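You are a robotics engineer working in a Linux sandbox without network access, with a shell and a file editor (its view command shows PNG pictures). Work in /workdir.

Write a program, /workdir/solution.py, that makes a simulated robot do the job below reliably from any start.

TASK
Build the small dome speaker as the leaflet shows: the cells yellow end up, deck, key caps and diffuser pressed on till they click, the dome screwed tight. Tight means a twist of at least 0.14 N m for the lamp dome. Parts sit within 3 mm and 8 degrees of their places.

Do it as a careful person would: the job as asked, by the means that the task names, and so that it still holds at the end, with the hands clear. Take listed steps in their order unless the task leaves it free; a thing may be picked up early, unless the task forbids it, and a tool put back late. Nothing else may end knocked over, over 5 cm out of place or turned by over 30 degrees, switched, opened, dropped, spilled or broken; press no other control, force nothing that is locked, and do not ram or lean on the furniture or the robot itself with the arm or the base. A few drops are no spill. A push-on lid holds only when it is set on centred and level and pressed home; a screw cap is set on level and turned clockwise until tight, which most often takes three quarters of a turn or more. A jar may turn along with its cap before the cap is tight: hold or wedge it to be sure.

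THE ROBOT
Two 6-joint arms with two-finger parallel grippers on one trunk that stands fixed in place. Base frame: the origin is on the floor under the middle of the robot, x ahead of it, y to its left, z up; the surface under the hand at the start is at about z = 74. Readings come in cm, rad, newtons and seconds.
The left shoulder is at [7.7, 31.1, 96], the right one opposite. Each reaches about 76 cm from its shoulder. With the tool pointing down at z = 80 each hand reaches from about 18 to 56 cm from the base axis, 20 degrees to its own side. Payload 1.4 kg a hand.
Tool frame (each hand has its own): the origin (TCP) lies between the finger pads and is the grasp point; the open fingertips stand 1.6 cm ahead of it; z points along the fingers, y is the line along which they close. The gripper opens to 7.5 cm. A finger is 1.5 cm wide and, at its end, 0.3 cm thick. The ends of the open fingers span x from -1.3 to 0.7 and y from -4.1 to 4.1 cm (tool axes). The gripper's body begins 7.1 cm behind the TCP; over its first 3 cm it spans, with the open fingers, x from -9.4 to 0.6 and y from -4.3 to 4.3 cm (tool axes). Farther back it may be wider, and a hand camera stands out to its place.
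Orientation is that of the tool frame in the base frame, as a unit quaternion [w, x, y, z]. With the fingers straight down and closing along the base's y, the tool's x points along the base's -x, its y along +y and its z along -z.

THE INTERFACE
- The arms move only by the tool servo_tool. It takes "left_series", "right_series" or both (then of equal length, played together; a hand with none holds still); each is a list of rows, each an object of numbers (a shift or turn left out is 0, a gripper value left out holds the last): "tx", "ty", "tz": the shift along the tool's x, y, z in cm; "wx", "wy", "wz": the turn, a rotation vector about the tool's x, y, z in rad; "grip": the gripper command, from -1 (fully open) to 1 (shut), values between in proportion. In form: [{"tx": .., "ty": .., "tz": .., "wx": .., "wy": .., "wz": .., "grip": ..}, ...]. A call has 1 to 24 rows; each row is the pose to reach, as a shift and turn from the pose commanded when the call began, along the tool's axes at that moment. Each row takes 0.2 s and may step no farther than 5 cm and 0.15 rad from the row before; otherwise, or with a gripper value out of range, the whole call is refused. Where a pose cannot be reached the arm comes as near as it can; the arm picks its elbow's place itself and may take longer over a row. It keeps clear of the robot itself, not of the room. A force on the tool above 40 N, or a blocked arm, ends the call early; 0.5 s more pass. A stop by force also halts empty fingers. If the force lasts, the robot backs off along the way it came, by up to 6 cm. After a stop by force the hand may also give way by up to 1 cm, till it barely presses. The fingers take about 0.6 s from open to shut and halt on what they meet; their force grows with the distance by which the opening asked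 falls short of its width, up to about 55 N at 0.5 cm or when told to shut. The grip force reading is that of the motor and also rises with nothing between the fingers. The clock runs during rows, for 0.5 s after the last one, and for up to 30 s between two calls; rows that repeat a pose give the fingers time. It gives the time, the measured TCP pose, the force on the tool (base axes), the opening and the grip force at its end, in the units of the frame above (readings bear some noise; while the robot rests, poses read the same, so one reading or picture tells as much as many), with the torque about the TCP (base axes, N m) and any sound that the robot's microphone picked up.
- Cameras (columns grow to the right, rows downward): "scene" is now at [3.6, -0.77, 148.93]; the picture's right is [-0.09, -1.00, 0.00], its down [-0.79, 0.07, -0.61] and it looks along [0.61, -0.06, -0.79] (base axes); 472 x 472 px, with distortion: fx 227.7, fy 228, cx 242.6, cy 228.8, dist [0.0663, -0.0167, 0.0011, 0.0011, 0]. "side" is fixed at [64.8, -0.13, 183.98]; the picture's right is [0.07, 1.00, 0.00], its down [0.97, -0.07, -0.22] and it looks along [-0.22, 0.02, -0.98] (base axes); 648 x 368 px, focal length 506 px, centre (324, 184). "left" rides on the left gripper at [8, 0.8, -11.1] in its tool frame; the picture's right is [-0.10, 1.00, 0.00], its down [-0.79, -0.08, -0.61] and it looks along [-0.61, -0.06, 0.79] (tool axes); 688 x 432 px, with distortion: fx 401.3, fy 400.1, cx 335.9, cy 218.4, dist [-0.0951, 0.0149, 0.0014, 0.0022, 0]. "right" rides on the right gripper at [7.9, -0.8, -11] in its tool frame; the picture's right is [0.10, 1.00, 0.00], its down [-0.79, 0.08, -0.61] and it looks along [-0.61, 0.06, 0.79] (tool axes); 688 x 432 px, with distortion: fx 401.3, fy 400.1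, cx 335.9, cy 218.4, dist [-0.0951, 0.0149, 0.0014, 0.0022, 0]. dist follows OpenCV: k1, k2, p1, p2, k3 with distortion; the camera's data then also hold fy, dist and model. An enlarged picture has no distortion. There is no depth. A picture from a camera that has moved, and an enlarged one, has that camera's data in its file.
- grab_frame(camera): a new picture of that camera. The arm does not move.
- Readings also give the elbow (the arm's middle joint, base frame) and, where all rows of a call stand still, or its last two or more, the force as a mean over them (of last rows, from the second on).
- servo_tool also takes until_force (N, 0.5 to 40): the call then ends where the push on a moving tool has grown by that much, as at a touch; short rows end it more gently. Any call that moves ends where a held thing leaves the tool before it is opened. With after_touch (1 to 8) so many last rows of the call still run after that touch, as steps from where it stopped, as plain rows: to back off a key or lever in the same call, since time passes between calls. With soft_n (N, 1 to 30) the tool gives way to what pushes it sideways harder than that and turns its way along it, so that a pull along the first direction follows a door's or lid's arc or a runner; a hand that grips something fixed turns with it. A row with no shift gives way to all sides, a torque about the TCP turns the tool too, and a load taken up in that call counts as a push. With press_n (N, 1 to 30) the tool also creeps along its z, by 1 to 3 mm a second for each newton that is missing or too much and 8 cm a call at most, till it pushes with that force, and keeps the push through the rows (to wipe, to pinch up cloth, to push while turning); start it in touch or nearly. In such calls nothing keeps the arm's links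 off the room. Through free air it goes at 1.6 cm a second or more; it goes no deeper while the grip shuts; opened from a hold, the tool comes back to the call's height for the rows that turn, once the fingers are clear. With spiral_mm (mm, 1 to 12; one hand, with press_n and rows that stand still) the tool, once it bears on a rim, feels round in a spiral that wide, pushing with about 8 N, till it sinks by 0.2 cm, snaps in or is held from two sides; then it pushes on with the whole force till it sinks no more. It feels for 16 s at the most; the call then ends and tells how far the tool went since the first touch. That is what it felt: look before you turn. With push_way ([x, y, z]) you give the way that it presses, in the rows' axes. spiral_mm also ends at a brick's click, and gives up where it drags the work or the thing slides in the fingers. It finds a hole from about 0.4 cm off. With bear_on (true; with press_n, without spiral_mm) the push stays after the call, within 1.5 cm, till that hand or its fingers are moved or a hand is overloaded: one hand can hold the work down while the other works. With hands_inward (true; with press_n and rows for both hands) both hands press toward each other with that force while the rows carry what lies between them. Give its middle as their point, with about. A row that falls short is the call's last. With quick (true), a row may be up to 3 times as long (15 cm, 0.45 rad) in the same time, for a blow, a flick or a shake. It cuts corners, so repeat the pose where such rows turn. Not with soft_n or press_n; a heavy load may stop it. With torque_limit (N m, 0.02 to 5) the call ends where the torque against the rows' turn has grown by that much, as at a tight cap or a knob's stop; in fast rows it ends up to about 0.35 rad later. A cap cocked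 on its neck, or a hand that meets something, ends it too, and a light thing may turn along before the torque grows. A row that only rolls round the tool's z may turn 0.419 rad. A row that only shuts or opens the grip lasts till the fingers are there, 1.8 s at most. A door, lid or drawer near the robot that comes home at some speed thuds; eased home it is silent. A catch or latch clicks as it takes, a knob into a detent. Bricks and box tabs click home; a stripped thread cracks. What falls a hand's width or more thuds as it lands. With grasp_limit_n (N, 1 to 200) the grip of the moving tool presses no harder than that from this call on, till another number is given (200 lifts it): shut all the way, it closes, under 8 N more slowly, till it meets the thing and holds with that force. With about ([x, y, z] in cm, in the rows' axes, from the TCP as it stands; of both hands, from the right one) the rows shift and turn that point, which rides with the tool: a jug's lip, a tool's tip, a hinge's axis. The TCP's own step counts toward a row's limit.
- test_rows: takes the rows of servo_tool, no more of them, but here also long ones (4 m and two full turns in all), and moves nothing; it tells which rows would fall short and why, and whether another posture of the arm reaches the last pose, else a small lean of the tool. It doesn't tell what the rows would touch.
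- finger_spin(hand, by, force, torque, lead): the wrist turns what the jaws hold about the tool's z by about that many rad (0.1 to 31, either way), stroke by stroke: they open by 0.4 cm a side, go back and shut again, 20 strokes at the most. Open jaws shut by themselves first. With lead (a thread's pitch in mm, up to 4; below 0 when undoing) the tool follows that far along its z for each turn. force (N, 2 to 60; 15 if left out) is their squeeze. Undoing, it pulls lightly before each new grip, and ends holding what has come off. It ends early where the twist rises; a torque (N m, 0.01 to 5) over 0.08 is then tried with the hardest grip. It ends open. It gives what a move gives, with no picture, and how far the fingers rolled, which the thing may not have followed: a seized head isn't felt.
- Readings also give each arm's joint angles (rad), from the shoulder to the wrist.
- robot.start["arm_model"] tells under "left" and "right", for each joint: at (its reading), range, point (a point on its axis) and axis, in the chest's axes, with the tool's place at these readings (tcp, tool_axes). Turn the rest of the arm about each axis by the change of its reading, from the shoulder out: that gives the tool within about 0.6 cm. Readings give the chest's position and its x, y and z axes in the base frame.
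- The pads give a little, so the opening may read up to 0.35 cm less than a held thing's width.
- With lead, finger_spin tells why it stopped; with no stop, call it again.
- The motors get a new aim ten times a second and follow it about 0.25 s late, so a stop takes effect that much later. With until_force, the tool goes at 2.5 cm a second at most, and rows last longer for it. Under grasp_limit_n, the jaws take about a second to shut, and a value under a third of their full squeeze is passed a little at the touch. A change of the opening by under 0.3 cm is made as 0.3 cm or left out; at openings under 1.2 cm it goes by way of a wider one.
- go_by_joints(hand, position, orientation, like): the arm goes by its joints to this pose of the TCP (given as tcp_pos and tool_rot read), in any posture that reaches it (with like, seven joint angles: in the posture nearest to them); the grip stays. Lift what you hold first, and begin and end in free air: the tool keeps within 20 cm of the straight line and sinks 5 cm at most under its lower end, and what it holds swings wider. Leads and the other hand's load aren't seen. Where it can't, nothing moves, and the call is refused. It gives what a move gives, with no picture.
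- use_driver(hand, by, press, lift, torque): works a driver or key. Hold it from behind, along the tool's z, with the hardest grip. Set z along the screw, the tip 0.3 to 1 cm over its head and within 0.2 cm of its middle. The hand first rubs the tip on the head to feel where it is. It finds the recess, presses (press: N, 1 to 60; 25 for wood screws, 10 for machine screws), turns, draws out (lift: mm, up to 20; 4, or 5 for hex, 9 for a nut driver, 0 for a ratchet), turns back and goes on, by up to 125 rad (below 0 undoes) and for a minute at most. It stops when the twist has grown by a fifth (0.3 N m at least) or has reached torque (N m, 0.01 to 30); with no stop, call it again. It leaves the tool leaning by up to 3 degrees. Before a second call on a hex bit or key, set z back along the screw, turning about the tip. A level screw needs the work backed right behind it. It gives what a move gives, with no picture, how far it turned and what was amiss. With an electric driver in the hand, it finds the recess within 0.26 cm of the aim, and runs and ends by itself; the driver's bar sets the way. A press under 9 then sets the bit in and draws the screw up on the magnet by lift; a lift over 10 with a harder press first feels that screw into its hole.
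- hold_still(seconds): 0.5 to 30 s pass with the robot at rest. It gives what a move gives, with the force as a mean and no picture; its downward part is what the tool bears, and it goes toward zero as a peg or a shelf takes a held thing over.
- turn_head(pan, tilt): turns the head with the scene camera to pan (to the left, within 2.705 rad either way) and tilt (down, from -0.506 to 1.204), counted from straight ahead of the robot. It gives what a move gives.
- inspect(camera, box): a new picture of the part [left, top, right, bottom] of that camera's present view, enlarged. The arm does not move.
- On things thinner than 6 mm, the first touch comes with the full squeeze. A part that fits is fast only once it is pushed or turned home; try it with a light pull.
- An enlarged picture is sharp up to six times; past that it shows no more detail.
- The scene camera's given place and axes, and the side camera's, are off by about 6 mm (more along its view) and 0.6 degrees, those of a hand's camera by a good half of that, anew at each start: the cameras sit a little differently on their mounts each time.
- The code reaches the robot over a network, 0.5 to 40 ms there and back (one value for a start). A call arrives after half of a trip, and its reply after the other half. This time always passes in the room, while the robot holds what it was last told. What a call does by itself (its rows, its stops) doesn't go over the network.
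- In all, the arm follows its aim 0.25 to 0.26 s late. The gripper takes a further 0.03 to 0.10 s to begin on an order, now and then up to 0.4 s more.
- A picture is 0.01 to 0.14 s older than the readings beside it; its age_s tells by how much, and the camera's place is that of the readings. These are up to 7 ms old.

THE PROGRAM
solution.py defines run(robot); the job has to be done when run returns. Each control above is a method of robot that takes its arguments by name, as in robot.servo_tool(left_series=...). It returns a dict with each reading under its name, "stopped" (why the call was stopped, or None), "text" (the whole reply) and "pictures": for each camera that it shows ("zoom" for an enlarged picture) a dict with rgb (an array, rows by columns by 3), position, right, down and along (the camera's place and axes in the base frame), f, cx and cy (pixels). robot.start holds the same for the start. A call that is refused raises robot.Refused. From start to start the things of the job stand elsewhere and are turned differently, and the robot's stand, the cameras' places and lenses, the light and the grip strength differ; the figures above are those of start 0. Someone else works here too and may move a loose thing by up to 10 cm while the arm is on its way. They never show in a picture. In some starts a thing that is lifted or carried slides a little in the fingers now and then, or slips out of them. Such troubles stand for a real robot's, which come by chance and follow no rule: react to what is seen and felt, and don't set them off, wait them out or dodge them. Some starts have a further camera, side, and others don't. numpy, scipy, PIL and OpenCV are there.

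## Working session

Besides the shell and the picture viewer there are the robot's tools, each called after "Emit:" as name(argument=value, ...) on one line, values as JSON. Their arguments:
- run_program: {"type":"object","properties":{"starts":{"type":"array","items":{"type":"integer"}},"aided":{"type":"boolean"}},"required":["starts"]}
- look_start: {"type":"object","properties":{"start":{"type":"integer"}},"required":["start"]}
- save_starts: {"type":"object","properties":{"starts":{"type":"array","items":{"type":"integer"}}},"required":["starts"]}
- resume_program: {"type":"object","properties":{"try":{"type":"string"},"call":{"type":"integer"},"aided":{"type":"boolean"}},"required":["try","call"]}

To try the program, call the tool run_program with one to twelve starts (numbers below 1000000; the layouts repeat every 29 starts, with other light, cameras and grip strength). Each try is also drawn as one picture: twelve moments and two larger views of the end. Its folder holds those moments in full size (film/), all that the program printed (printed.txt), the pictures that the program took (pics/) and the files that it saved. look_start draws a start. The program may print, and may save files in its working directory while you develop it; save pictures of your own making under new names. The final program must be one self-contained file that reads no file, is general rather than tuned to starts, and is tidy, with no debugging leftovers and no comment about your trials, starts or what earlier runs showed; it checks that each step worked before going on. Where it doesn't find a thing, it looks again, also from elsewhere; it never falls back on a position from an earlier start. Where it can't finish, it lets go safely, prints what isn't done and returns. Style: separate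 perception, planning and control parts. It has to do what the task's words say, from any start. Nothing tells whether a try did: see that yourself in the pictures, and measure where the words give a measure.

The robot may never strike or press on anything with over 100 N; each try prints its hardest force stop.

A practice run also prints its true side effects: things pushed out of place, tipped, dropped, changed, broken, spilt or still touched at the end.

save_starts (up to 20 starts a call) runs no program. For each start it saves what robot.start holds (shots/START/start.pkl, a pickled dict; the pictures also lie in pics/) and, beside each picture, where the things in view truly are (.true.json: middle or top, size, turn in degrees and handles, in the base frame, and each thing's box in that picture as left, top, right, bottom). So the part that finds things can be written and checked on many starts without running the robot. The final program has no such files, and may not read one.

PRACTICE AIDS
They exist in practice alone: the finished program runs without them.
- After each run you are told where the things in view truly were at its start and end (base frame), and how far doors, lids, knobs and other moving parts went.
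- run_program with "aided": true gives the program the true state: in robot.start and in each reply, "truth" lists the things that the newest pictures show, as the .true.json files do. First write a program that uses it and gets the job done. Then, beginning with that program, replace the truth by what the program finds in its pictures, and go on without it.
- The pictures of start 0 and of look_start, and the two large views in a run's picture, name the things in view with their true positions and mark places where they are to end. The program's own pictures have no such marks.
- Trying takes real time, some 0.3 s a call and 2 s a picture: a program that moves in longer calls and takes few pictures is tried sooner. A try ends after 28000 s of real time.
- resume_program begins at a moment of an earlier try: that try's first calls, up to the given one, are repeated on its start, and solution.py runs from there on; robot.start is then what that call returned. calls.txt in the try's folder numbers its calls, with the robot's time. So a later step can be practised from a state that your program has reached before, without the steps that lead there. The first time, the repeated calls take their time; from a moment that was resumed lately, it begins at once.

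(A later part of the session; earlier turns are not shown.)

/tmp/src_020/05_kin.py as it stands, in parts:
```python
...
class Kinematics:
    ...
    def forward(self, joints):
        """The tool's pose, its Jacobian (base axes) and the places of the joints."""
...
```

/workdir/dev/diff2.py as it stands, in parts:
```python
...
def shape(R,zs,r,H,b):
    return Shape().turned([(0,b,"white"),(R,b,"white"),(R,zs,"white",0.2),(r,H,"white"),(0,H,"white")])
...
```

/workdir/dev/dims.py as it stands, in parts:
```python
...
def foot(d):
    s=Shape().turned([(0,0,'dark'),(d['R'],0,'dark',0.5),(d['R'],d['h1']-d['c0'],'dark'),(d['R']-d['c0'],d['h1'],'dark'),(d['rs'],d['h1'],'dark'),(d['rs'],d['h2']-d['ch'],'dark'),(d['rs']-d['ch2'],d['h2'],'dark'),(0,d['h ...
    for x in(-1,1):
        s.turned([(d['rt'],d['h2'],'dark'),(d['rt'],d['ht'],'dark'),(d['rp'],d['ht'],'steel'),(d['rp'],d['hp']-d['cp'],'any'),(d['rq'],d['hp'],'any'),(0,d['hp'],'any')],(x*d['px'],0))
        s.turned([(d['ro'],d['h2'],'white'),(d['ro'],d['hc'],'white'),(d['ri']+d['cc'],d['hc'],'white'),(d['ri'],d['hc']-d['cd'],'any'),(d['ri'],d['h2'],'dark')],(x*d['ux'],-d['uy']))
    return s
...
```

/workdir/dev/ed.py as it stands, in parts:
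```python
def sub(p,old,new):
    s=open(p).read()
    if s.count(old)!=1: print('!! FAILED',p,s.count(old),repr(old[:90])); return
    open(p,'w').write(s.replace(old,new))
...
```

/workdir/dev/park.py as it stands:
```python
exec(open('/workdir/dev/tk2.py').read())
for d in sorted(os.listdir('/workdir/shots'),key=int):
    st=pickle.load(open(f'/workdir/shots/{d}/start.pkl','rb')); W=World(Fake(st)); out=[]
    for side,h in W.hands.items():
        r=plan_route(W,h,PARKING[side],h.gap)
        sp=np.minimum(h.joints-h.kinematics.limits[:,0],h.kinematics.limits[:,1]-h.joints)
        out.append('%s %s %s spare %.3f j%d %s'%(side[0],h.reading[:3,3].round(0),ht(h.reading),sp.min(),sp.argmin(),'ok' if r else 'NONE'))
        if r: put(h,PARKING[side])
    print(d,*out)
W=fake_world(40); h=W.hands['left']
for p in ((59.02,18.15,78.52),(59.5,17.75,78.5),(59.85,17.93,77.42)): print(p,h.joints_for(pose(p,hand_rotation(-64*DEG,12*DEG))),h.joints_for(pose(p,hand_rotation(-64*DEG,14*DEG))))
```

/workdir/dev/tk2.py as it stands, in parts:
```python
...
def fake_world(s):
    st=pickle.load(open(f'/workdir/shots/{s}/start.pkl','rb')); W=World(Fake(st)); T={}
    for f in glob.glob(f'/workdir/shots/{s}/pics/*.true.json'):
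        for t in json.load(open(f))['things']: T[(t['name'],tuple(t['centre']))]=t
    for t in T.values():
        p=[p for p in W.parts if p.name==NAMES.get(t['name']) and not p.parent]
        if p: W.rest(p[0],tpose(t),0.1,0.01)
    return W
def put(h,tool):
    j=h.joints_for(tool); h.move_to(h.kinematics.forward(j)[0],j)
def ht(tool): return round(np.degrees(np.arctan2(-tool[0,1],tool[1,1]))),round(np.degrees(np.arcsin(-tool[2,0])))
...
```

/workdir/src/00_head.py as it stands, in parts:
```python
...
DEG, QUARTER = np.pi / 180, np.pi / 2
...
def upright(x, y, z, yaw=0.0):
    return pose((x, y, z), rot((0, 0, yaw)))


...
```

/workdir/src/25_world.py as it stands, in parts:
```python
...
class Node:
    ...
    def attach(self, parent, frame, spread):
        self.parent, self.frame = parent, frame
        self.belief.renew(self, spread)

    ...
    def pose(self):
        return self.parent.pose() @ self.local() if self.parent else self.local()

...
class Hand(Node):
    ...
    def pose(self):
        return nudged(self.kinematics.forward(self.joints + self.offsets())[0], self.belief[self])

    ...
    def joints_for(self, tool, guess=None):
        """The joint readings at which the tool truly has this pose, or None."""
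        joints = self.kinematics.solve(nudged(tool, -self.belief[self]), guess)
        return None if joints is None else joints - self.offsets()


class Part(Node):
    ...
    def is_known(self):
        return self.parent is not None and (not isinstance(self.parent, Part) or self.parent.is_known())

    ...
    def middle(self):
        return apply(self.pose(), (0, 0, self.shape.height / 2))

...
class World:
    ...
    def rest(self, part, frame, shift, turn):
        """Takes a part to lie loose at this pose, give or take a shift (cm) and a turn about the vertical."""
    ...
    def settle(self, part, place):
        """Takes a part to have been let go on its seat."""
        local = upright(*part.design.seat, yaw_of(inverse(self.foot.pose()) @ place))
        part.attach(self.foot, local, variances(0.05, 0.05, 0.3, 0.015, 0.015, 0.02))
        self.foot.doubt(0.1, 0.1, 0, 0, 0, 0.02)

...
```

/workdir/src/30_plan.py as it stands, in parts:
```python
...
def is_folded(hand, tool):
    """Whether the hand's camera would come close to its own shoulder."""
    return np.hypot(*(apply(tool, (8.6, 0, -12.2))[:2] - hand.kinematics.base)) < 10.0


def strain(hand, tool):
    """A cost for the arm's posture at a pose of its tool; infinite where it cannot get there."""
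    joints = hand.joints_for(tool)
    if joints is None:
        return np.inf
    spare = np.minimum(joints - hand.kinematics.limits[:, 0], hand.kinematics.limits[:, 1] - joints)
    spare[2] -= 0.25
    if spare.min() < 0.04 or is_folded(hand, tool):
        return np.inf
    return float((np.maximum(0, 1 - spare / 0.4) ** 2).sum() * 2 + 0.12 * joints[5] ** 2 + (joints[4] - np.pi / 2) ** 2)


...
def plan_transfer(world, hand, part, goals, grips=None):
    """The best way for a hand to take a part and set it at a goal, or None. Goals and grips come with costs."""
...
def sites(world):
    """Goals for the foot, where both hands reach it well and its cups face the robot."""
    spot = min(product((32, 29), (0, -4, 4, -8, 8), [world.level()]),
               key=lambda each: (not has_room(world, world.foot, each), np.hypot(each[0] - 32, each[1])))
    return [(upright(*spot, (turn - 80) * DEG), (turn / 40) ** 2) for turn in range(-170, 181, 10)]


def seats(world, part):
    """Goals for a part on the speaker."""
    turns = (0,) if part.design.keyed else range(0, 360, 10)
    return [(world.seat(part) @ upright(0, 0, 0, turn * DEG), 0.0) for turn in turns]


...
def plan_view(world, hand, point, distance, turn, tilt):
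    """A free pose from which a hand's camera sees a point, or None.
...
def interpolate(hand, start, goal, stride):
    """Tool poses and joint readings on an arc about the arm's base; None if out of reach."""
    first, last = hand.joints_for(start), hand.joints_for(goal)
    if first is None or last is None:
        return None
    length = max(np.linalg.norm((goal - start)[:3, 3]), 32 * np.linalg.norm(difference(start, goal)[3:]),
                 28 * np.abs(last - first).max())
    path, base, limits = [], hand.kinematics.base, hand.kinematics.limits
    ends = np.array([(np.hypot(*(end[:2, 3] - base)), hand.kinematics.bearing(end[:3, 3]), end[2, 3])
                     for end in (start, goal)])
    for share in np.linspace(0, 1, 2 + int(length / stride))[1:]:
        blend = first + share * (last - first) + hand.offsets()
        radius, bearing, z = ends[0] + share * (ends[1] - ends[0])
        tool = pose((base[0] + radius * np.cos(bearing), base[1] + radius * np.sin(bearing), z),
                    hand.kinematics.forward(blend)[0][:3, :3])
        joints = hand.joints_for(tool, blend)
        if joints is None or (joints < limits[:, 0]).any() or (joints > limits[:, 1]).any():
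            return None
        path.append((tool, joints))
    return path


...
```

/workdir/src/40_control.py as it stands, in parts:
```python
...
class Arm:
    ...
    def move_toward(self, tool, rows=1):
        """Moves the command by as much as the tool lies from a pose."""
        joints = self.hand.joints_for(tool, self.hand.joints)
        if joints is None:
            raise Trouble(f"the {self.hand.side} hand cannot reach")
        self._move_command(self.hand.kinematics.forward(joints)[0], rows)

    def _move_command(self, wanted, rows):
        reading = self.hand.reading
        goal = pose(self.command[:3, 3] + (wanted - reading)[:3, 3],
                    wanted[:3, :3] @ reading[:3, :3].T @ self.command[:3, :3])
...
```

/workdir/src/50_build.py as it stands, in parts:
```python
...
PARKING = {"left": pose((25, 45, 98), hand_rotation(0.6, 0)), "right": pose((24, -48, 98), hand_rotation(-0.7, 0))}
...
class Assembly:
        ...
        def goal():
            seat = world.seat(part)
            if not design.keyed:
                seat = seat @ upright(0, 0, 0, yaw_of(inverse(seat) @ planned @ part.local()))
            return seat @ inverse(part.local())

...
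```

```bash
cd /workdir; grep -n -i "board" runs/024_start40/log.txt | head -40; sed -n 1,5p dev/tail.py; python3 dev/elbow.py 'runs/0[12][47]_start*'; cat dev/smoke.py | head -120
```

```text
3:[15 8s] find board True [60.11 18.03 74.96] -65 [-0. -0.  1.] 
116:[203 211s] STEP fit board
118:[208 217s]   sight p46 l board OK sc 0.75 n 276 col 0.51 sur 3 d [0.02 0.02 0.09] [-0.5  0.   0.4] err [-1.27  0.15 -0.42] yaw 0.6 lean 0.1/0
120:[213 223s]   sight p47 l board OK2 sc 0.68 n 262 col 0.35 sur 49/2 d [0.2  0.25 0.16] [-0.4  0.1 -0. ] err [-0.93  0.07 -0.33] yaw 0.6 lean 0.2/0
122:[225 232s]   sight p48 l board OK2 sc 0.67 n 257 col 0.43 sur 38/0 d [ 0.18  0.21 -0.01] [-0.3  0.1  0. ] err [-0.61 -0.   -0.32] yaw 0.6 lean 0.2/0
128:[244 250s]   sight p50 h board OK2 sc 0.82 n 97 col 0.75 sur 0 d [-0.86 -2.   -0.07] [ 0.3 -0.   0.9] err [-1.35  0.06 -0.33] yaw 0.5 lean 0.2/0
138:[244 250s] STEP fit board
141:[250 262s]   sight p56 l board OK sc 0.75 n 270 col 0.62 sur 2 d [-0.07  0.22 -0.08] [-0.1  0.1  0.7] err [-1.26  0.09 -0.41] yaw 0.9 lean 0.3/0
143:[254 267s]   sight p57 l board OK2 sc 0.79 n 266 col 0.61 sur 42/0 d [0.2  0.31 0.09] [-0.   0.  -0.1] err [-0.9   0.06 -0.38] yaw 0.8 lean 0.3/0
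145:[263 273s]   sight p58 l board OK sc 0.78 n 264 col 0.65 sur 11 d [0.13 0.07 0.  ] [-0.   0.1  0. ] err [-0.81 -0.   -0.38] yaw 0.8 lean 0.3/0
148:[274 282s]   sight p59 l board OK sc 0.76 n 233 col 0.58 sur 1 d [-0.    0.07  0.01] [ 0.2 -0.5  0.1] err [-0.64 -0.03 -0.48] yaw 1.0 lean 0.2/0
153:[281 288s]   sight p60 l board OK sc 0.78 n 195 col 0.69 sur 0 d [ 0.    0.01 -0.01] [-0.1 -0.1 -0.1] err [-1.13  0.05 -0.29] yaw 0.4 lean 0.8/0
154:[281 288s]   sight p61 r board OK sc 0.76 n 118 col 0.47 sur 1 d [-0.13  0.04 -0.02] [-0.1 -0.   0.1] err [-1.15  0.06 -0.25] yaw 0.4 lean 0.9/0
159:[288 293s]   sight p62 l board OK sc 0.79 n 198 col 0.64 sur 0 d [ 0.    0.03 -0.03] [ 0.1 -0.  -0.1] err [-1.09  0.06 -0.22] yaw 1.0 lean 0.8/0
160:[288 293s]   sight p63 r board OK sc 0.77 n 126 col 0.50 sur 1 d [-0.11  0.06 -0.06] [0. 0. 0.] err [-1.08  0.06 -0.22] yaw 1.0 lean 0.8/0
166:[304 307s]   sight p64 l board OK sc 0.71 n 204 col 0.72 sur 0 d [ 0.01  0.01 -0.02] [ 0.1 -0.2 -0.1] err [-1.13  0.04 -0.19] yaw -0.0 lean 0.6/0
167:[304 307s]   sight p65 r board OK sc 0.71 n 138 col 0.59 sur 2 d [-0.15  0.04 -0.04] [-0.1  0.2 -0.1] err [-1.15  0.05 -0.14] yaw -0.0 lean 0.7/0
168:[304 307s] DONE board [ 0.01 -0.02  0.05 -0.   -0.   -0.  ] [('speaker foot', [32.9, -0.1, 79.2], -90.0), ('circuit board', [32.8, -0.1, 80.2], -89.0), ('lamp deck', [58.6, -30.2, 75.4], -62.0)]
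180:[331 331s]   sight p70 l board OK sc 0.65 n 201 col 0.74 sur 6 d [-0.06  0.12 -0.06] [0.1 0.1 0.2] err [-1.13  0.05 -0.14] yaw -0.0 lean 0.7/0
181:[331 331s]   sight p71 r board OK sc 0.73 n 160 col 0.60 sur 1 d [-0.12  0.04 -0.08] [ 0.   0.1 -0. ] err [-1.13  0.05 -0.14] yaw -0.0 lean 0.7/0
187:[340 337s]   sight p72 l board OK sc 0.65 n 201 col 0.79 sur 4 d [ 0.05 -0.   -0.12] [ 0.  -0.   0.1] err [-1.13  0.06 -0.12] yaw -0.0 lean 0.7/0
188:[340 337s]   sight p73 r board OK sc 0.71 n 178 col 0.58 sur 1 d [-0.1   0.05 -0.06] [ 0.   0.1 -0.1] err [-1.13  0.06 -0.12] yaw -0.1 lean 0.7/0
196:[357 353s]   sight p74 l board OK sc 0.68 n 214 col 0.73 sur 1 d [ 0.1   0.01 -0.02] [ 0.1 -0.  -0.1] err [-1.13 -0.02 -0.11] yaw 0.8 lean 0.7/0
197:[357 353s]   sight p75 r board OK sc 0.67 n 230 col 0.70 sur 3 d [-0.17  0.04 -0.07] [0.1 0.1 0. ] err [-1.13  0.03 -0.1 ] yaw 0.8 lean 0.7/0
214:[387 380s]   sight p80 l board OK sc 0.70 n 157 col 0.62 sur 1 d [ 0.04  0.   -0.05] [-0.2 -0.2  0.1] err [-1.13  0.   -0.09] yaw 0.8 lean 0.7/0
215:[387 380s]   sight p81 r board OK sc 0.74 n 171 col 0.60 sur 1 d [-0.11  0.05 -0.07] [-0.  0.  0.] err [-1.13  0.   -0.09] yaw 0.8 lean 0.7/0
221:[393 384s]   sight p82 l board OK sc 0.71 n 184 col 0.55 sur 13 d [-0.06  0.1  -0.07] [-0.1 -0.1  0.1] err [-1.12  0.01 -0.1 ] yaw 0.8 lean 0.7/0
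222:[393 384s]   sight p83 r board OK sc 0.72 n 212 col 0.59 sur 1 d [-0.09  0.05 -0.06] [ 0.   0.  -0.1] err [-1.12  0.01 -0.1 ] yaw 0.8 lean 0.7/0
230:[408 398s]   sight p84 l board OK sc 0.68 n 203 col 0.63 sur 0 d [0.03 0.03 0.01] [0.  0.1 0.3] err [-1.19 -0.02 -0.1 ] yaw 0.0 lean 0.7/0
231:[408 398s]   sight p85 r board OK sc 0.71 n 223 col 0.59 sur 1 d [-0.11  0.03 -0.06] [ 0.   0.  -0.2] err [-1.19 -0.01 -0.1 ] yaw -0.0 lean 0.7/0
248:[439 431s]   sight p90 l board OK sc 0.71 n 83 col 0.47 sur 3 d [-0.01  0.07 -0.03] [ 0.7 -0.2 -0.4] err [-1.17 -0.03 -0.07] yaw -0.1 lean 0.7/0
249:[439 431s]   sight p91 r board OK sc 0.73 n 139 col 0.44 sur 0 d [-0.09  0.04 -0.06] [-0.  -0.   0.2] err [-1.17 -0.03 -0.07] yaw -0.1 lean 0.7/0
256:[445 434s]   sight p92 l board OK sc 0.71 n 82 col 0.47 sur 3 d [ 0.03 -0.02 -0.08] [ 0.8 -0.2 -0.3] err [-1.17 -0.03 -0.06] yaw -0.1 lean 0.7/0
257:[445 434s]   sight p93 r board OK sc 0.72 n 162 col 0.42 sur 0 d [-0.09  0.04 -0.05] [0.  0.  0.1] err [-1.17 -0.03 -0.06] yaw -0.1 lean 0.7/0
265:[459 447s]   sight p94 l board OK sc 0.57 n 68 col 0.22 sur 0 d [-0.02  0.01  0.04] [ 0.1 -0.2  0. ] err [-1.16 -0.01 -0.06] yaw -0.1 lean 0.7/0
266:[459 447s]   sight p95 r board OK sc 0.63 n 91 col 0.25 sur 2 d [-0.1  -0.01 -0.06] [ 0.1  0.1 -1. ] err [-1.19  0.   -0.06] yaw -0.6 lean 0.7/0
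286:[495 486s]   sight p100 r board OK sc 0.61 n 16 col 0.06 sur 2 d [-0.08  0.02 -0.01] [-0.  0. -0.] err [-1.25 -0.01 -0.09] yaw -0.2 lean 0.7/0
287:[495 486s]   sight p101 l board OK sc 0.55 n 52 col 0.21 sur 2 d [ 0.14  0.02 -0.05] [ 0.2 -0.   0.2] err [-1.25 -0.01 -0.09] yaw -0.2 lean 0.7/0
296:[502 491s]   sight p102 r board OK sc 0.65 n 18 col 0.09 sur 2 d [-0.05  0.    0.02] [ 0.  -0.1 -0. ] err [-1.24 -0.   -0.11] yaw -0.2 lean 0.7/0
297:[502 491s]   sight p103 l board OK sc 0.62 n 42 col 0.20 sur 2 d [ 0.13  0.03 -0.05] [ 0.2  0.1 -0.1] err [-1.24 -0.01 -0.11] yaw -0.2 lean 0.7/0


# ---------------- development hooks ----------------
import pickle, time, traceback, os
np.set_printoptions(precision=2, suppress=True, linewidth=200)
[[-2.58 -1.54  0.03 -1.54  0.03 -2.06]
 [ 3.02  2.06  3.05  1.54  3.11  2.06]]
elbow 0.0-0.4 n   1 lagxy [0.22 0.22 0.22] lagz [0.53 0.53 0.53] F [9.2 9.2 9.2] calls [10. 10.] tilt [4. 4.]
elbow 0.4-0.5 n   1 lagxy [0.19 0.19 0.19] lagz [0.67 0.67 0.67] F [7.8 7.8 7.8] calls [11. 11.] tilt [20. 20.]
elbow 0.5-0.6 n   7 lagxy [0.21 0.31 0.32] lagz [0.39 0.46 0.51] F [ 9.9 10.8 10.8] calls [10. 12.] tilt [12. 24.]
elbow 0.6-0.7 n  16 lagxy [0.26 0.29 0.36] lagz [0.39 0.55 0.66] F [ 8.4  9.4 10.5] calls [10. 14.] tilt [14. 20.]
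elbow 0.7-0.8 n  19 lagxy [0.23 0.39 0.4 ] lagz [0.41 0.52 0.58] F [ 8.8   9.62 10.2 ] calls [11. 14.] tilt [ 8. 28.]
elbow 0.8-1.0 n  58 lagxy [0.26 0.36 0.46] lagz [0.34 0.48 0.59] F [7.9  8.93 9.6 ] calls [10. 16.] tilt [ 4. 32.]
elbow 1.0-1.3 n  66 lagxy [0.24 0.33 0.46] lagz [0.29 0.46 0.61] F [ 6.1   7.75 10.  ] calls [10. 14.] tilt [ 4. 20.]
elbow 1.3-1.7 n 221 lagxy [0.22 0.3  0.43] lagz [0.36 0.52 0.63] F [4.1 5.6 7.3] calls [11. 19.] tilt [ 4. 16.]
elbow 1.7-3.0 n   9 lagxy [0.24 0.27 0.3 ] lagz [0.21 0.36 0.41] F [3.2  5.24 5.8 ] calls [11. 12.] tilt [8. 8.]
[ 0.27  0.22  0.53  9.2  10.    4.  ] ('/017_start19', 'board')
[ 0.48  0.19  0.67  7.8  11.   20.  ] ('/017_start30', 'foot')
[ 0.54  0.22  0.42  8.1  12.   16.  ] ('/024_start33', 'grille')
[ 0.54  0.21  0.4  10.8   9.   12.  ] ('/024_start44', 'deck')
[ 0.54  0.2   0.24  6.5   9.   12.  ] ('/017_start17', 'deck')
[ 0.56  0.15  0.29  9.9   9.   -0.  ] ('/024_start36', 'driver')
[ 0.57  0.3   0.39 10.8  12.   -0.  ] ('/017_start19', 'driver')
[ 0.58  0.16  0.23  8.6  12.   24.  ] ('/024_start37', 'foot')
[ 0.58  0.32  0.51 10.6  10.   12.  ] ('/017_start15', 'deck')
[ 0.62  0.25  0.11  8.8   8.   -0.  ] ('/024_start43', 'driver')
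[ 0.63  0.14  0.25  8.1   9.   -0.  ] ('/017_start14', 'driver')
[ 0.64  0.26  0.18  9.7   8.   12.  ] ('/024_start33', 'board')
[ 0.65  0.26  0.62  7.5  10.   16.  ] ('/017_start30', 'grille')
[ 0.65  0.19  0.3   5.8  10.   16.  ] ('/017_start15', 'foot')
"""Runs the whole logic on a stand-in robot without pictures, to catch plain errors."""
exec(open('/workdir/dev/tk2.py').read())
import random
seed=int(sys.argv[1]); rnd=random.Random(seed); P=float(sys.argv[2]) if len(sys.argv)>2 else 0.0
W0=fake_world(seed%20); st=W0.robot.start
class R:
    class Refused(Exception): pass
    start=st
    def __init__(s):
        s.r=dict(st); s.cmd={k:h.reading for k,h in W0.hands.items()}; s.n=0; s.tq=0
    def servo_tool(s,left_series=None,right_series=None,**k):
        side='left' if left_series else 'right'; rows=left_series or right_series; s.n+=1
        row=rows[-1]; c=s.cmd[side]=nudged(s.cmd[side],np.array([row[x] for x in Arm.ROW]))
        h=A.world.hands[side]; j=h.kinematics.solve(c,h.joints); j=h.joints if j is None else j
        q=Rotation.from_matrix(c[:3,:3]).as_quat(); r=s.r
        r[side+'_tcp_pos']=c[:3,3].tolist(); r[side+'_tool_rot']=[q[3],*q[:3]]; r[side+'_joint angles']=[j[0],j[1],0,*j[2:]]
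        if 'grip' in row:
            if row['grip']==1.0: r[side+'_finger_gap']=CUR[0][0].width(CUR[0][1])-0.1; r[side+'_gripper_force']=50
            else: r[side+'_finger_gap']=(1-row['grip'])*3.75; r[side+'_gripper_force']=0
        r[side+'_torque']=[0,0,0.4*(rnd.random()<0.6)]
        return r|{'text':'snap' if rnd.random()<0.3 else '','stopped':None}
CUR=[None]
_g=Assembly.grasp
def g(s,arm,part,grip): CUR[0]=part,grip; _g(s,arm,part,grip)
Assembly.grasp=g
World.picture=lambda s,*a: None
World.head_views=lambda s: None
World.is_still_there=lambda s,p,v: rnd.random()>P
def sight(s,camera,view,part,matcher=Match,wide=True):
    s._scenery(camera,part); return -1 if getattr(s,'blind',0)>0 else 30
def pic(s,*a): s.blind=3 if rnd.random()<P/2 else getattr(s,'blind',0)-1
World.picture=pic
World.sight=sight
World.sight_fingers=lambda *a: True
World.look_at_fingers=lambda *a: None
World.overview=lambda *a: None
FALL=len(sys.argv)>3
def find(s,part,views,least_promise=0.22,near=None):
    if rnd.random()<2*P: return False
    w=part.whole()
    if w.frame[:3,3].any(): f=s.table.pose()@w.local() if abs(w.frame[2,3])<1 and w.frame[0,3]>10 else None
    else: f=None
    if f is None:
        o=W0.parts[s.parts.index(w)]
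        f=o.pose() if o.is_known() else upright(45,-20,74.4)
    if FALL and w.has_fallen and w.design.topples and not w.done and not getattr(w,'fell',0):
        w.fell=1; f=w.shape.resting((*W0.parts[s.parts.index(w)].middle()[:2],74.4),rnd.random()*6,rnd.choice(range(1,w.design.topples+1))*QUARTER); print('fell',w.name,lean_of(f))
    s.rest(w,f,0.1,0.01); return True
World.find=find
World.find_on_speaker=lambda s,part,v,c: rnd.random()>0.5
_l=Arm.lower
Arm.lower=lambda s,goal,point,height,**k: _l(s,goal,point,max(height,0),**k)
_t=Trouble.__init__
def ti(s,*a): _t(s,*a); print('  T',robot.n,*a)
Trouble.__init__=ti
_tk=Assembly.take
def tk(s,arm,part,tr):
    _tk(s,arm,part,tr)
    if FALL and part.design.topples and not getattr(part,'dropped',0):
        part.dropped=1; arm.set_gap(0.05); s.check_hold(arm.hand,part)
Assembly.take=tk
_ins=Assembly.insert
def ins(s,arm,part,planned):
    if FALL and not getattr(part,'over',0):
        part.over=1; arm.travel(shifted(planned,(0,0,s.world.headroom(part)+1.8))); arm.set_gap(0.05); s.check_hold(arm.hand,part)
    _ins(s,arm,part,planned)
Assembly.insert=ins
robot=R(); t0=time.time(); A=Assembly(robot); A.build(); print(robot.n,'%.0fs'%(time.time()-t0))
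```

```bash
cd /workdir; sed -n 116,140p runs/024_start40/log.txt | cut -c1-220; awk '$1>=208 && $1<=236' runs/024_start40/steps.txt | cut -c1-200; cat dev/plan4.py
```

```text
[203 211s] STEP fit board
[207 217s] travel l [56.3  18.66 81.12] h-13 t20 miss [-0.17 -0.34  0.41] gap 3.16
[208 217s]   sight p46 l board OK sc 0.75 n 276 col 0.51 sur 3 d [0.02 0.02 0.09] [-0.5  0.   0.4] err [-1.27  0.15 -0.42] yaw 0.6 lean 0.1/0
[212 223s] travel l [57.59 18.63 78.26] h-64 t12 miss [-0.22  0.19 -0.47] gap 3.16
[213 223s]   sight p47 l board OK2 sc 0.68 n 262 col 0.35 sur 49/2 d [0.2  0.25 0.16] [-0.4  0.1 -0. ] err [-0.93  0.07 -0.33] yaw 0.6 lean 0.2/0
[224 232s] lower l to 0.98 left 0.80 miss [-0.23 -0.    0.8 ] [ 0.36  0.3  -0.21] F [ 0.6  0.1 -1. ]
[225 232s]   sight p48 l board OK2 sc 0.67 n 257 col 0.43 sur 38/0 d [ 0.18  0.21 -0.01] [-0.3  0.1  0. ] err [-0.61 -0.   -0.32] yaw 0.6 lean 0.2/0
[228 235s] TEXT servo_tool stopped in row 2 (left hand): the force on the tool passed its limit at 40 N (the readings are from after the stop); the commanded pose is now the measured one
[228 235s] TROUBLE the left hand was stopped
[234 244s] travel l [25. 45. 98.] h34 t-0 miss [ 0.19  0.09 -0.03] gap 3.16
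[237 250s] travel r [ 24. -48.  98.] h-40 t-0 miss [-0.02  0.16  0.01] gap 7.49
[244 250s]   sight p54 h speaker OK sc 0.60 n 295 col 0.79 sur 10 d [ 0.27 -0.3   0.51] [ 0.4  0.1 -0.1]
[244 250s]   sight p50 h board OK2 sc 0.82 n 97 col 0.75 sur 0 d [-0.86 -2.   -0.07] [ 0.3 -0.   0.9] err [-1.35  0.06 -0.33] yaw 0.5 lean 0.2/0
[244 250s]   sight p52 h grille OK sc 0.79 n 98 col 0.85 sur 0 d [-0.12  0.08  0.16] [-0.2  0.  -0. ] err [-0.98 -0.1  -0.48]  lean 0.1/0
[244 250s]   sight p49 h driver OK sc 0.69 n 103 col 0.90 sur 0 d [-0.05  0.04  0.06] [ 0.1  0.2 -0.3] err [-1.26  0.18 -0.51] yaw -179.9 lean 0.0/0
[244 250s]   sight p51 h deck OK sc 0.68 n 178 col 0.82 sur 0 d [-0.07 -0.05  0.07] [-0.3  0.  -0. ] err [-1.09 -0.08 -0.45] yaw 0.8 lean 0.0/0
[244 250s]   sight p52 h dome OK sc 0.66 n 39 col 0.76 sur 0 d [ 0.06 -0.04 -0.09] [-0.1  0.   0. ] err [-1.   -0.12 -0.5 ]  lean 0.0/0
[244 250s]   sight p49 h spacer OK sc 0.70 n 25 col 0.71 sur 0 d [ 0.01  0.01 -0.03] [-0.1 -0.1  0. ] err [-1.21  0.14 -0.52]  lean 0.0/0
[244 250s]   sight p49 h spacer OK sc 0.71 n 25 col 0.67 sur 0 d [ 0.01  0.02 -0.03] [-0. -0.  0.] err [-1.22  0.17 -0.52]  lean 0.0/0
[244 250s]   sight p51 h red key cap OK sc 0.80 n 23 col 0.56 sur 0 d [ 0.01 -0.01 -0.03] [-0.  -0.1  0. ] err [-1.09 -0.1  -0.47]  lean 0.0/0
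[244 250s]   sight p51 h yellow key cap OK sc 0.77 n 22 col 0.64 sur 0 d [ 0.01 -0.01 -0.02] [-0.  -0.1  0. ] err [-1.12 -0.09 -0.47]  lean 0.0/0
[244 250s]   sight p52 h diffuser OK sc 0.48 n 15 col 0.90 sur 0 d [ 0.03 -0.03 -0.03] [-0.2 -0.2  0. ] err [-1.15 -0.08 -0.53]  lean 0.0/0
[244 250s] STEP fit board
[247 257s] travel r [ 22.61 -19.45  98.49] h65 t40 miss [ 0.17 -0.26  0.23] gap 7.49
[249 262s] travel l [54.76 18.39 81.29] h-13 t20 miss [0.35 0.34 0.31] gap 3.16
209 l 10 read [59.44 18.21 80.93] lag [0.23 0.17 0.42] [-0.71 -0.46 -0.34] F [-9.6  1.8  0.4] T [ 0.08 -0.07  0.05] gap 3.16
210 l 2 read [58.96 18.05 78.47] lag [-0.28 -0.   -0.53] [0.24 0.2  0.18] F [-2.1 -0.2 -0.2] T [-0.02 -0.07 -0.02] gap 3.16
211 l 1 read [59.02 18.15 78.52] lag [-0.11  0.1  -0.27] [ 0.12  0.13 -0.05] F [ 3.8 -1.1  0.3] T [-0.03  0.    0.03] gap 3.16
212 l 1 read [59.01 18.15 78.52] lag [-0.12  0.1  -0.27] [ 0.12  0.13 -0.05] F [ 3.8 -1.6  0. ] T [-0.05  0.02 -0.01] gap 3.16
214 l 1 read [60.08 17.82 79.41] lag [0.46 0.06 0.62] [-0.92 -0.57  0.17] F [-6.4  0.8  3.9] T [ 0.12 -0.21  0.  ] gap 3.16
215 l 1 read [58.83 18.02 78.63] lag [-0.22  0.23 -0.13] [ 0.48  0.41 -0.11] F [ 7.2 -1.3 -0.8] T [ 0.02  0.06 -0.03] gap 3.16
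216 l 1 read [59.94 17.63 78.97] lag [0.21 0.08 0.16] [-0.22 -0.11 -0.05] F [ 7.1 -1.8 -1.6] T [ 0.03  0.08 -0.06] gap 3.16
217 l 1 read [59.27 17.83 78.63] lag [-0.02  0.13 -0.16] [ 0.44  0.39 -0.26] F [ 8.3 -2.5 -0.8] T [ 0.03  0.03 -0.01] gap 3.16
218 l 1 read [59.52 17.71 78.74] lag [-0.02  0.03 -0.07] [ 0.47  0.5  -0.05] F [ 5.1 -2.   0.7] T [0.03 0.08 0.01] gap 3.16
219 l 1 read [59.49 17.76 78.18] lag [-0.05  0.04 -0.3 ] [ 0.47  0.17 -0.12] F [ 6.8 -0.8 -0.6] T [ 0.04  0.02 -0.01] gap 3.16
220 l 1 read [59.43 17.73 78.28] lag [-0.15 -0.07  0.04] [0.48 0.14 0.13] F [ 3.  -0.4  0.3] T [ 0.01  0.05 -0.03] gap 3.16
221 l 1 read [59.54 17.78 78.18] lag [-0.1  -0.08  0.19] [ 0.23 -0.07  0.03] F [-0.3  1.   0.4] T [ 0.02  0.04 -0.03] gap 3.16
222 l 1 read [59.78 17.84 78.14] lag [ 0.13 -0.08  0.4 ] [-0.02 -0.43  0.14] F [ 1.7 -0.4 -0.8] T [0.01 0.01 0.  ] gap 3.16
223 l 1 read [59.75 17.86 78.01] lag [ 0.23 -0.14  0.47] [-0.29 -0.38  0.22] F [ 2.5 -0.6 -0.2] T [-0.01  0.04  0.01] gap 3.16
224 l 1 read [59.32 17.84 77.73] lag [-0.08 -0.19  0.32] [ 0.27 -0.05  0.04] F [ 0.6  0.1 -1. ] T [0.02 0.01 0.  ] gap 3.16
226 l 1 read [60.49 17.71 78.95] lag [ 0.64 -0.22  1.53] [-1.57 -1.21  0.32] F [-7.1  1.2  0.9] T [ 0.   -0.02 -0.03] gap 3.16
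227 l 1 read [58.63 18.31 77.57] lag [-0.53  0.2   0.21] [ 0.72  0.43 -0.11] F [-24.4   4.3   4.8] T [ 0.05 -0.09  0.03] gap 3.16
228 l 2 read [57.24 18.42 76.02] lag [0. 0. 0.] [0. 0. 0.] F [-3.6  2.1  0.5] T [ 0.01  0.02 -0.02] gap 3.16
229 l 1 read [57.94 18.25 76.71] lag [ 0.7  -0.17  0.69] [-1.34 -1.02  0.36] F [3.4 0.5 1.6] T [0.01 0.01 0.03] gap 3.16
230 r 1 read [ 23.67 -18.82  99.88] lag [-0.04 -0.02  0.07] [ 0.13 -0.17 -0.28] F [2.  0.5 2. ] T [ 0.01  0.05 -0.02] gap 7.49
231 l 7 read [55.44 18.73 80.05] lag [ 0.41 -0.18  0.37] [-0.94 -0.61  0.32] F [ 8.8 -1.5 -0.5] T [0.   0.03 0.04] gap 3.16
233 l 19 read [26.19 45.97 98.25] lag [ 0.12  0.16 -0.01] [ 0.75 -0.57  0.85] F [ 2.   1.2 -0.2] T [ 0.   -0.02  0.  ] gap 3.16
234 l 1 read [26.2  45.98 98.24] lag [ 0.08  0.11 -0.02] [ 0.45 -0.34  0.51] F [1.5 0.3 0.5] T [-0.01 -0.04  0.  ] gap 3.16
236 r 21 read [ 24.86 -48.42  98.29] lag [-0.06  0.11  0.08] [-0.64 -0.42 -0.58] F [-1.2  2.5 -2.3] T [ 0.   -0.06  0.07] gap 7.49
exec(open('/workdir/dev/tk2.py').read())
rnd=np.random.default_rng(int(sys.argv[1]))
for i,lean in ((1,1),(1,2),(4,1),(9,1),(9,2),(11,1),(12,1)):
  for rep in range(2):
    W=fake_world(0); t0=time.time()
    for side,h in W.hands.items(): put(h,PARKING[side])
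    W.rest(W.foot,upright(32,0,74,-1.5),0.1,0.01); W.foot.done=True
    for p in W.parts[1:i]: W.settle(p,W.foot.pose()); p.done=True
    part=W.parts[i]; part.has_fallen=True
    while True:
        spot=np.array([rnd.uniform(25,60),rnd.uniform(-45,40),74.2])
        if all(np.hypot(*(o.middle()-spot)[:2])>o.shape.radius+part.shape.height/2+1 for o in W.known(but=[part])): break
    W.rest(part,part.shape.resting(spot,rnd.uniform(0,6.3),lean*QUARTER),0.1,0.01)
    h=min(W.hands.values(),key=lambda h:np.hypot(*(part.middle()[:2]-h.kinematics.base)))
    out=[]
    for plan in (plan_clearing,plan_righting,plan_righting):
        tr=plan(W,h,part)
        if tr is None: out.append('NONE'); break
        out.append('%s->%s lean %.0f w%.1f |'%(ht(part.pose()@tr.grip),ht(tr.goal@tr.grip),lean_of(tr.goal)/DEG,part.width(tr.grip)))
        W.rest(part,part.shape.at_rest(tr.goal,74.05),0.1,0.01)
        if not part.lean: break
    print(part.name[:6],lean,spot[:2].round(),h.side[0],*out,'%.0fs'%(time.time()-t0))
```

```bash
cd /workdir; cat dev/ed.py; cat > /tmp/e1.py <<'EOF'
exec(open('dev/ed.py').read())
sub('src/30_plan.py','''    spare[2] -= 0.25
    if spare.min() < 0.04 or is_folded(hand, tool):
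        return np.inf
    return float((np.maximum(0, 1 - spare / 0.4) ** 2).sum() * 2 + 0.12 * joints[5] ** 2 + (joints[4] - np.pi / 2) ** 2)
''','''    _, _, elbow, _, swing, roll = joints
    if spare.min() < 0.04 or elbow < 0.32 or is_folded(hand, tool):
        return np.inf
    near_limits = 2 * (np.maximum(0, 1 - spare / 0.4) ** 2).sum()
    return float(near_limits + 18 * max(0.0, 0.85 - elbow) ** 2 + (swing - QUARTER) ** 2 + 0.12 * roll ** 2)
''')
sub('src/30_plan.py','''    path, base, limits = [], hand.kinematics.base, hand.kinematics.limits
''','''    path, base = [], hand.kinematics.base
    low, high = hand.kinematics.limits.T
    low, high = np.minimum(low, first - 0.03), np.maximum(high, first + 0.03)
''')
sub('src/30_plan.py','''(joints < limits[:, 0]).any() or (joints > limits[:, 1]).any():''','''(joints < low).any() or (joints > high).any():''')
sub('src/40_control.py','''        self._move_command(self.hand.kinematics.forward(joints)[0], rows)

    def _move_command(self, wanted, rows):
        reading = self.hand.reading
''','''        # A stretched arm needs long joint moves for short ways, and overshoots if they are hurried.
        rows = max(rows, int(np.abs(joints - self.hand.joints).max() / 0.025))
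        wanted, reading = self.hand.kinematics.forward(joints)[0], self.hand.reading
''')
EOF
grep -n "_move_command" -r src dev/*.py; python3 /tmp/e1.py; python3 dev/park.py | awk '{print}' | grep -c "ok.*ok"; python3 dev/park.py | grep NONE
```

```text
def sub(p,old,new):
    s=open(p).read()
    if s.count(old)!=1: print('!! FAILED',p,s.count(old),repr(old[:90])); return
    open(p,'w').write(s.replace(old,new))
def between(p,a,b):
    s=open(p).read(); i=s.index(a); return s[i:s.index(b,i)]
src/40_control.py:89:        self._move_command(self.hand.kinematics.forward(joints)[0], rows)
src/40_control.py:91:    def _move_command(self, wanted, rows):
40
```

```bash
cd /workdir; cat > dev/plan5.py <<'EOF'
exec(open('/workdir/dev/tk2.py').read())
for s in map(int,sys.argv[1:]):
    W=fake_world(s); t0=time.time()
    for side,h in W.hands.items(): put(h,PARKING[side])
    near=lambda p: min(W.hands.values(),key=lambda h:np.hypot(*(p.middle()[:2]-h.kinematics.base)))
    out=[]
    for p in W.parts:
        if not p.is_known(): out.append(p.name[:5]+' ?'); p.attach(W.table,upright(45,0,0),np.eye(6)*1e-4); W.settle(p,W.foot.pose()); p.done=True; continue
        h=near(p); tr=plan_transfer(W,h,p,sites(W) if p is W.foot else seats(W,p))
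        dist=np.clip(4.4*np.hypot(p.shape.radius,p.shape.height/2),19,31)
        v=plan_view(W,h,p.middle(),dist,0,20*DEG)
        if tr is None: out.append(p.name[:5]+' NONE %s'%p.middle()[:2].round())
        else:
            j=h.joints_for(p.pose()@tr.grip); g=h.joints_for(tr.goal@tr.grip)
            if j[2]<0.7 or v is None or ht(p.pose()@tr.grip)[1]>20: out.append('%s %s e%.2f %s->%s%s'%(p.name[:5],p.middle()[:2].round(),j[2],ht(p.pose()@tr.grip),ht(tr.goal@tr.grip),' NOVIEW'*(v is None)))
        if p is W.foot: W.rest(p,tr.goal,0.1,0.01)
        else: W.settle(p,W.foot.pose())
        p.done=True
    print(s,' | '.join(out),'%.0fs'%(time.time()-t0),flush=True)
EOF
(python3 dev/plan5.py 0 1 2 3 4 5 6 7 8 9 > /tmp/a.txt 2>&1 & python3 dev/plan5.py 10 11 12 13 14 15 16 17 18 19 > /tmp/b.txt 2>&1; wait); cat /tmp/a.txt /tmp/b.txt
```

```text
0  18s
1 foot [ 58. -11.] e0.97 (-10, 24)->(130, 24) 19s
2  18s
3 foot [57. -2.] e0.82 (-8, 28)->(140, 28) 19s
4  19s
5 foot [59.  3.] e0.92 (-23, 28)->(-120, 28) | red k ? 17s
6 board [59.  8.] e0.79 (-65, 28)->(-80, 28) | grill [ 60. -55.] e0.83 (-4, 28)->(60, 28) 21s
7 foot [57. -4.] e0.89 (58, 24)->(-40, 24) 17s
8 foot [58. -4.] e0.87 (67, 28)->(-40, 28) 18s
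9  17s
10 space ? 17s
11 space ? | space ? | red k ? | yello ? 14s
12 foot [56.  0.] e0.89 (-39, 28)->(-30, 28) 18s
13 foot [56. -6.] e0.89 (-7, 24)->(140, 24) | space ? | red k ? 17s
14  19s
15 space ? | red k ? | yello ? 16s
16  17s
17 space ? | red k ? | yello ? 16s
18 red k ? | yello ? 13s
19  18s
```

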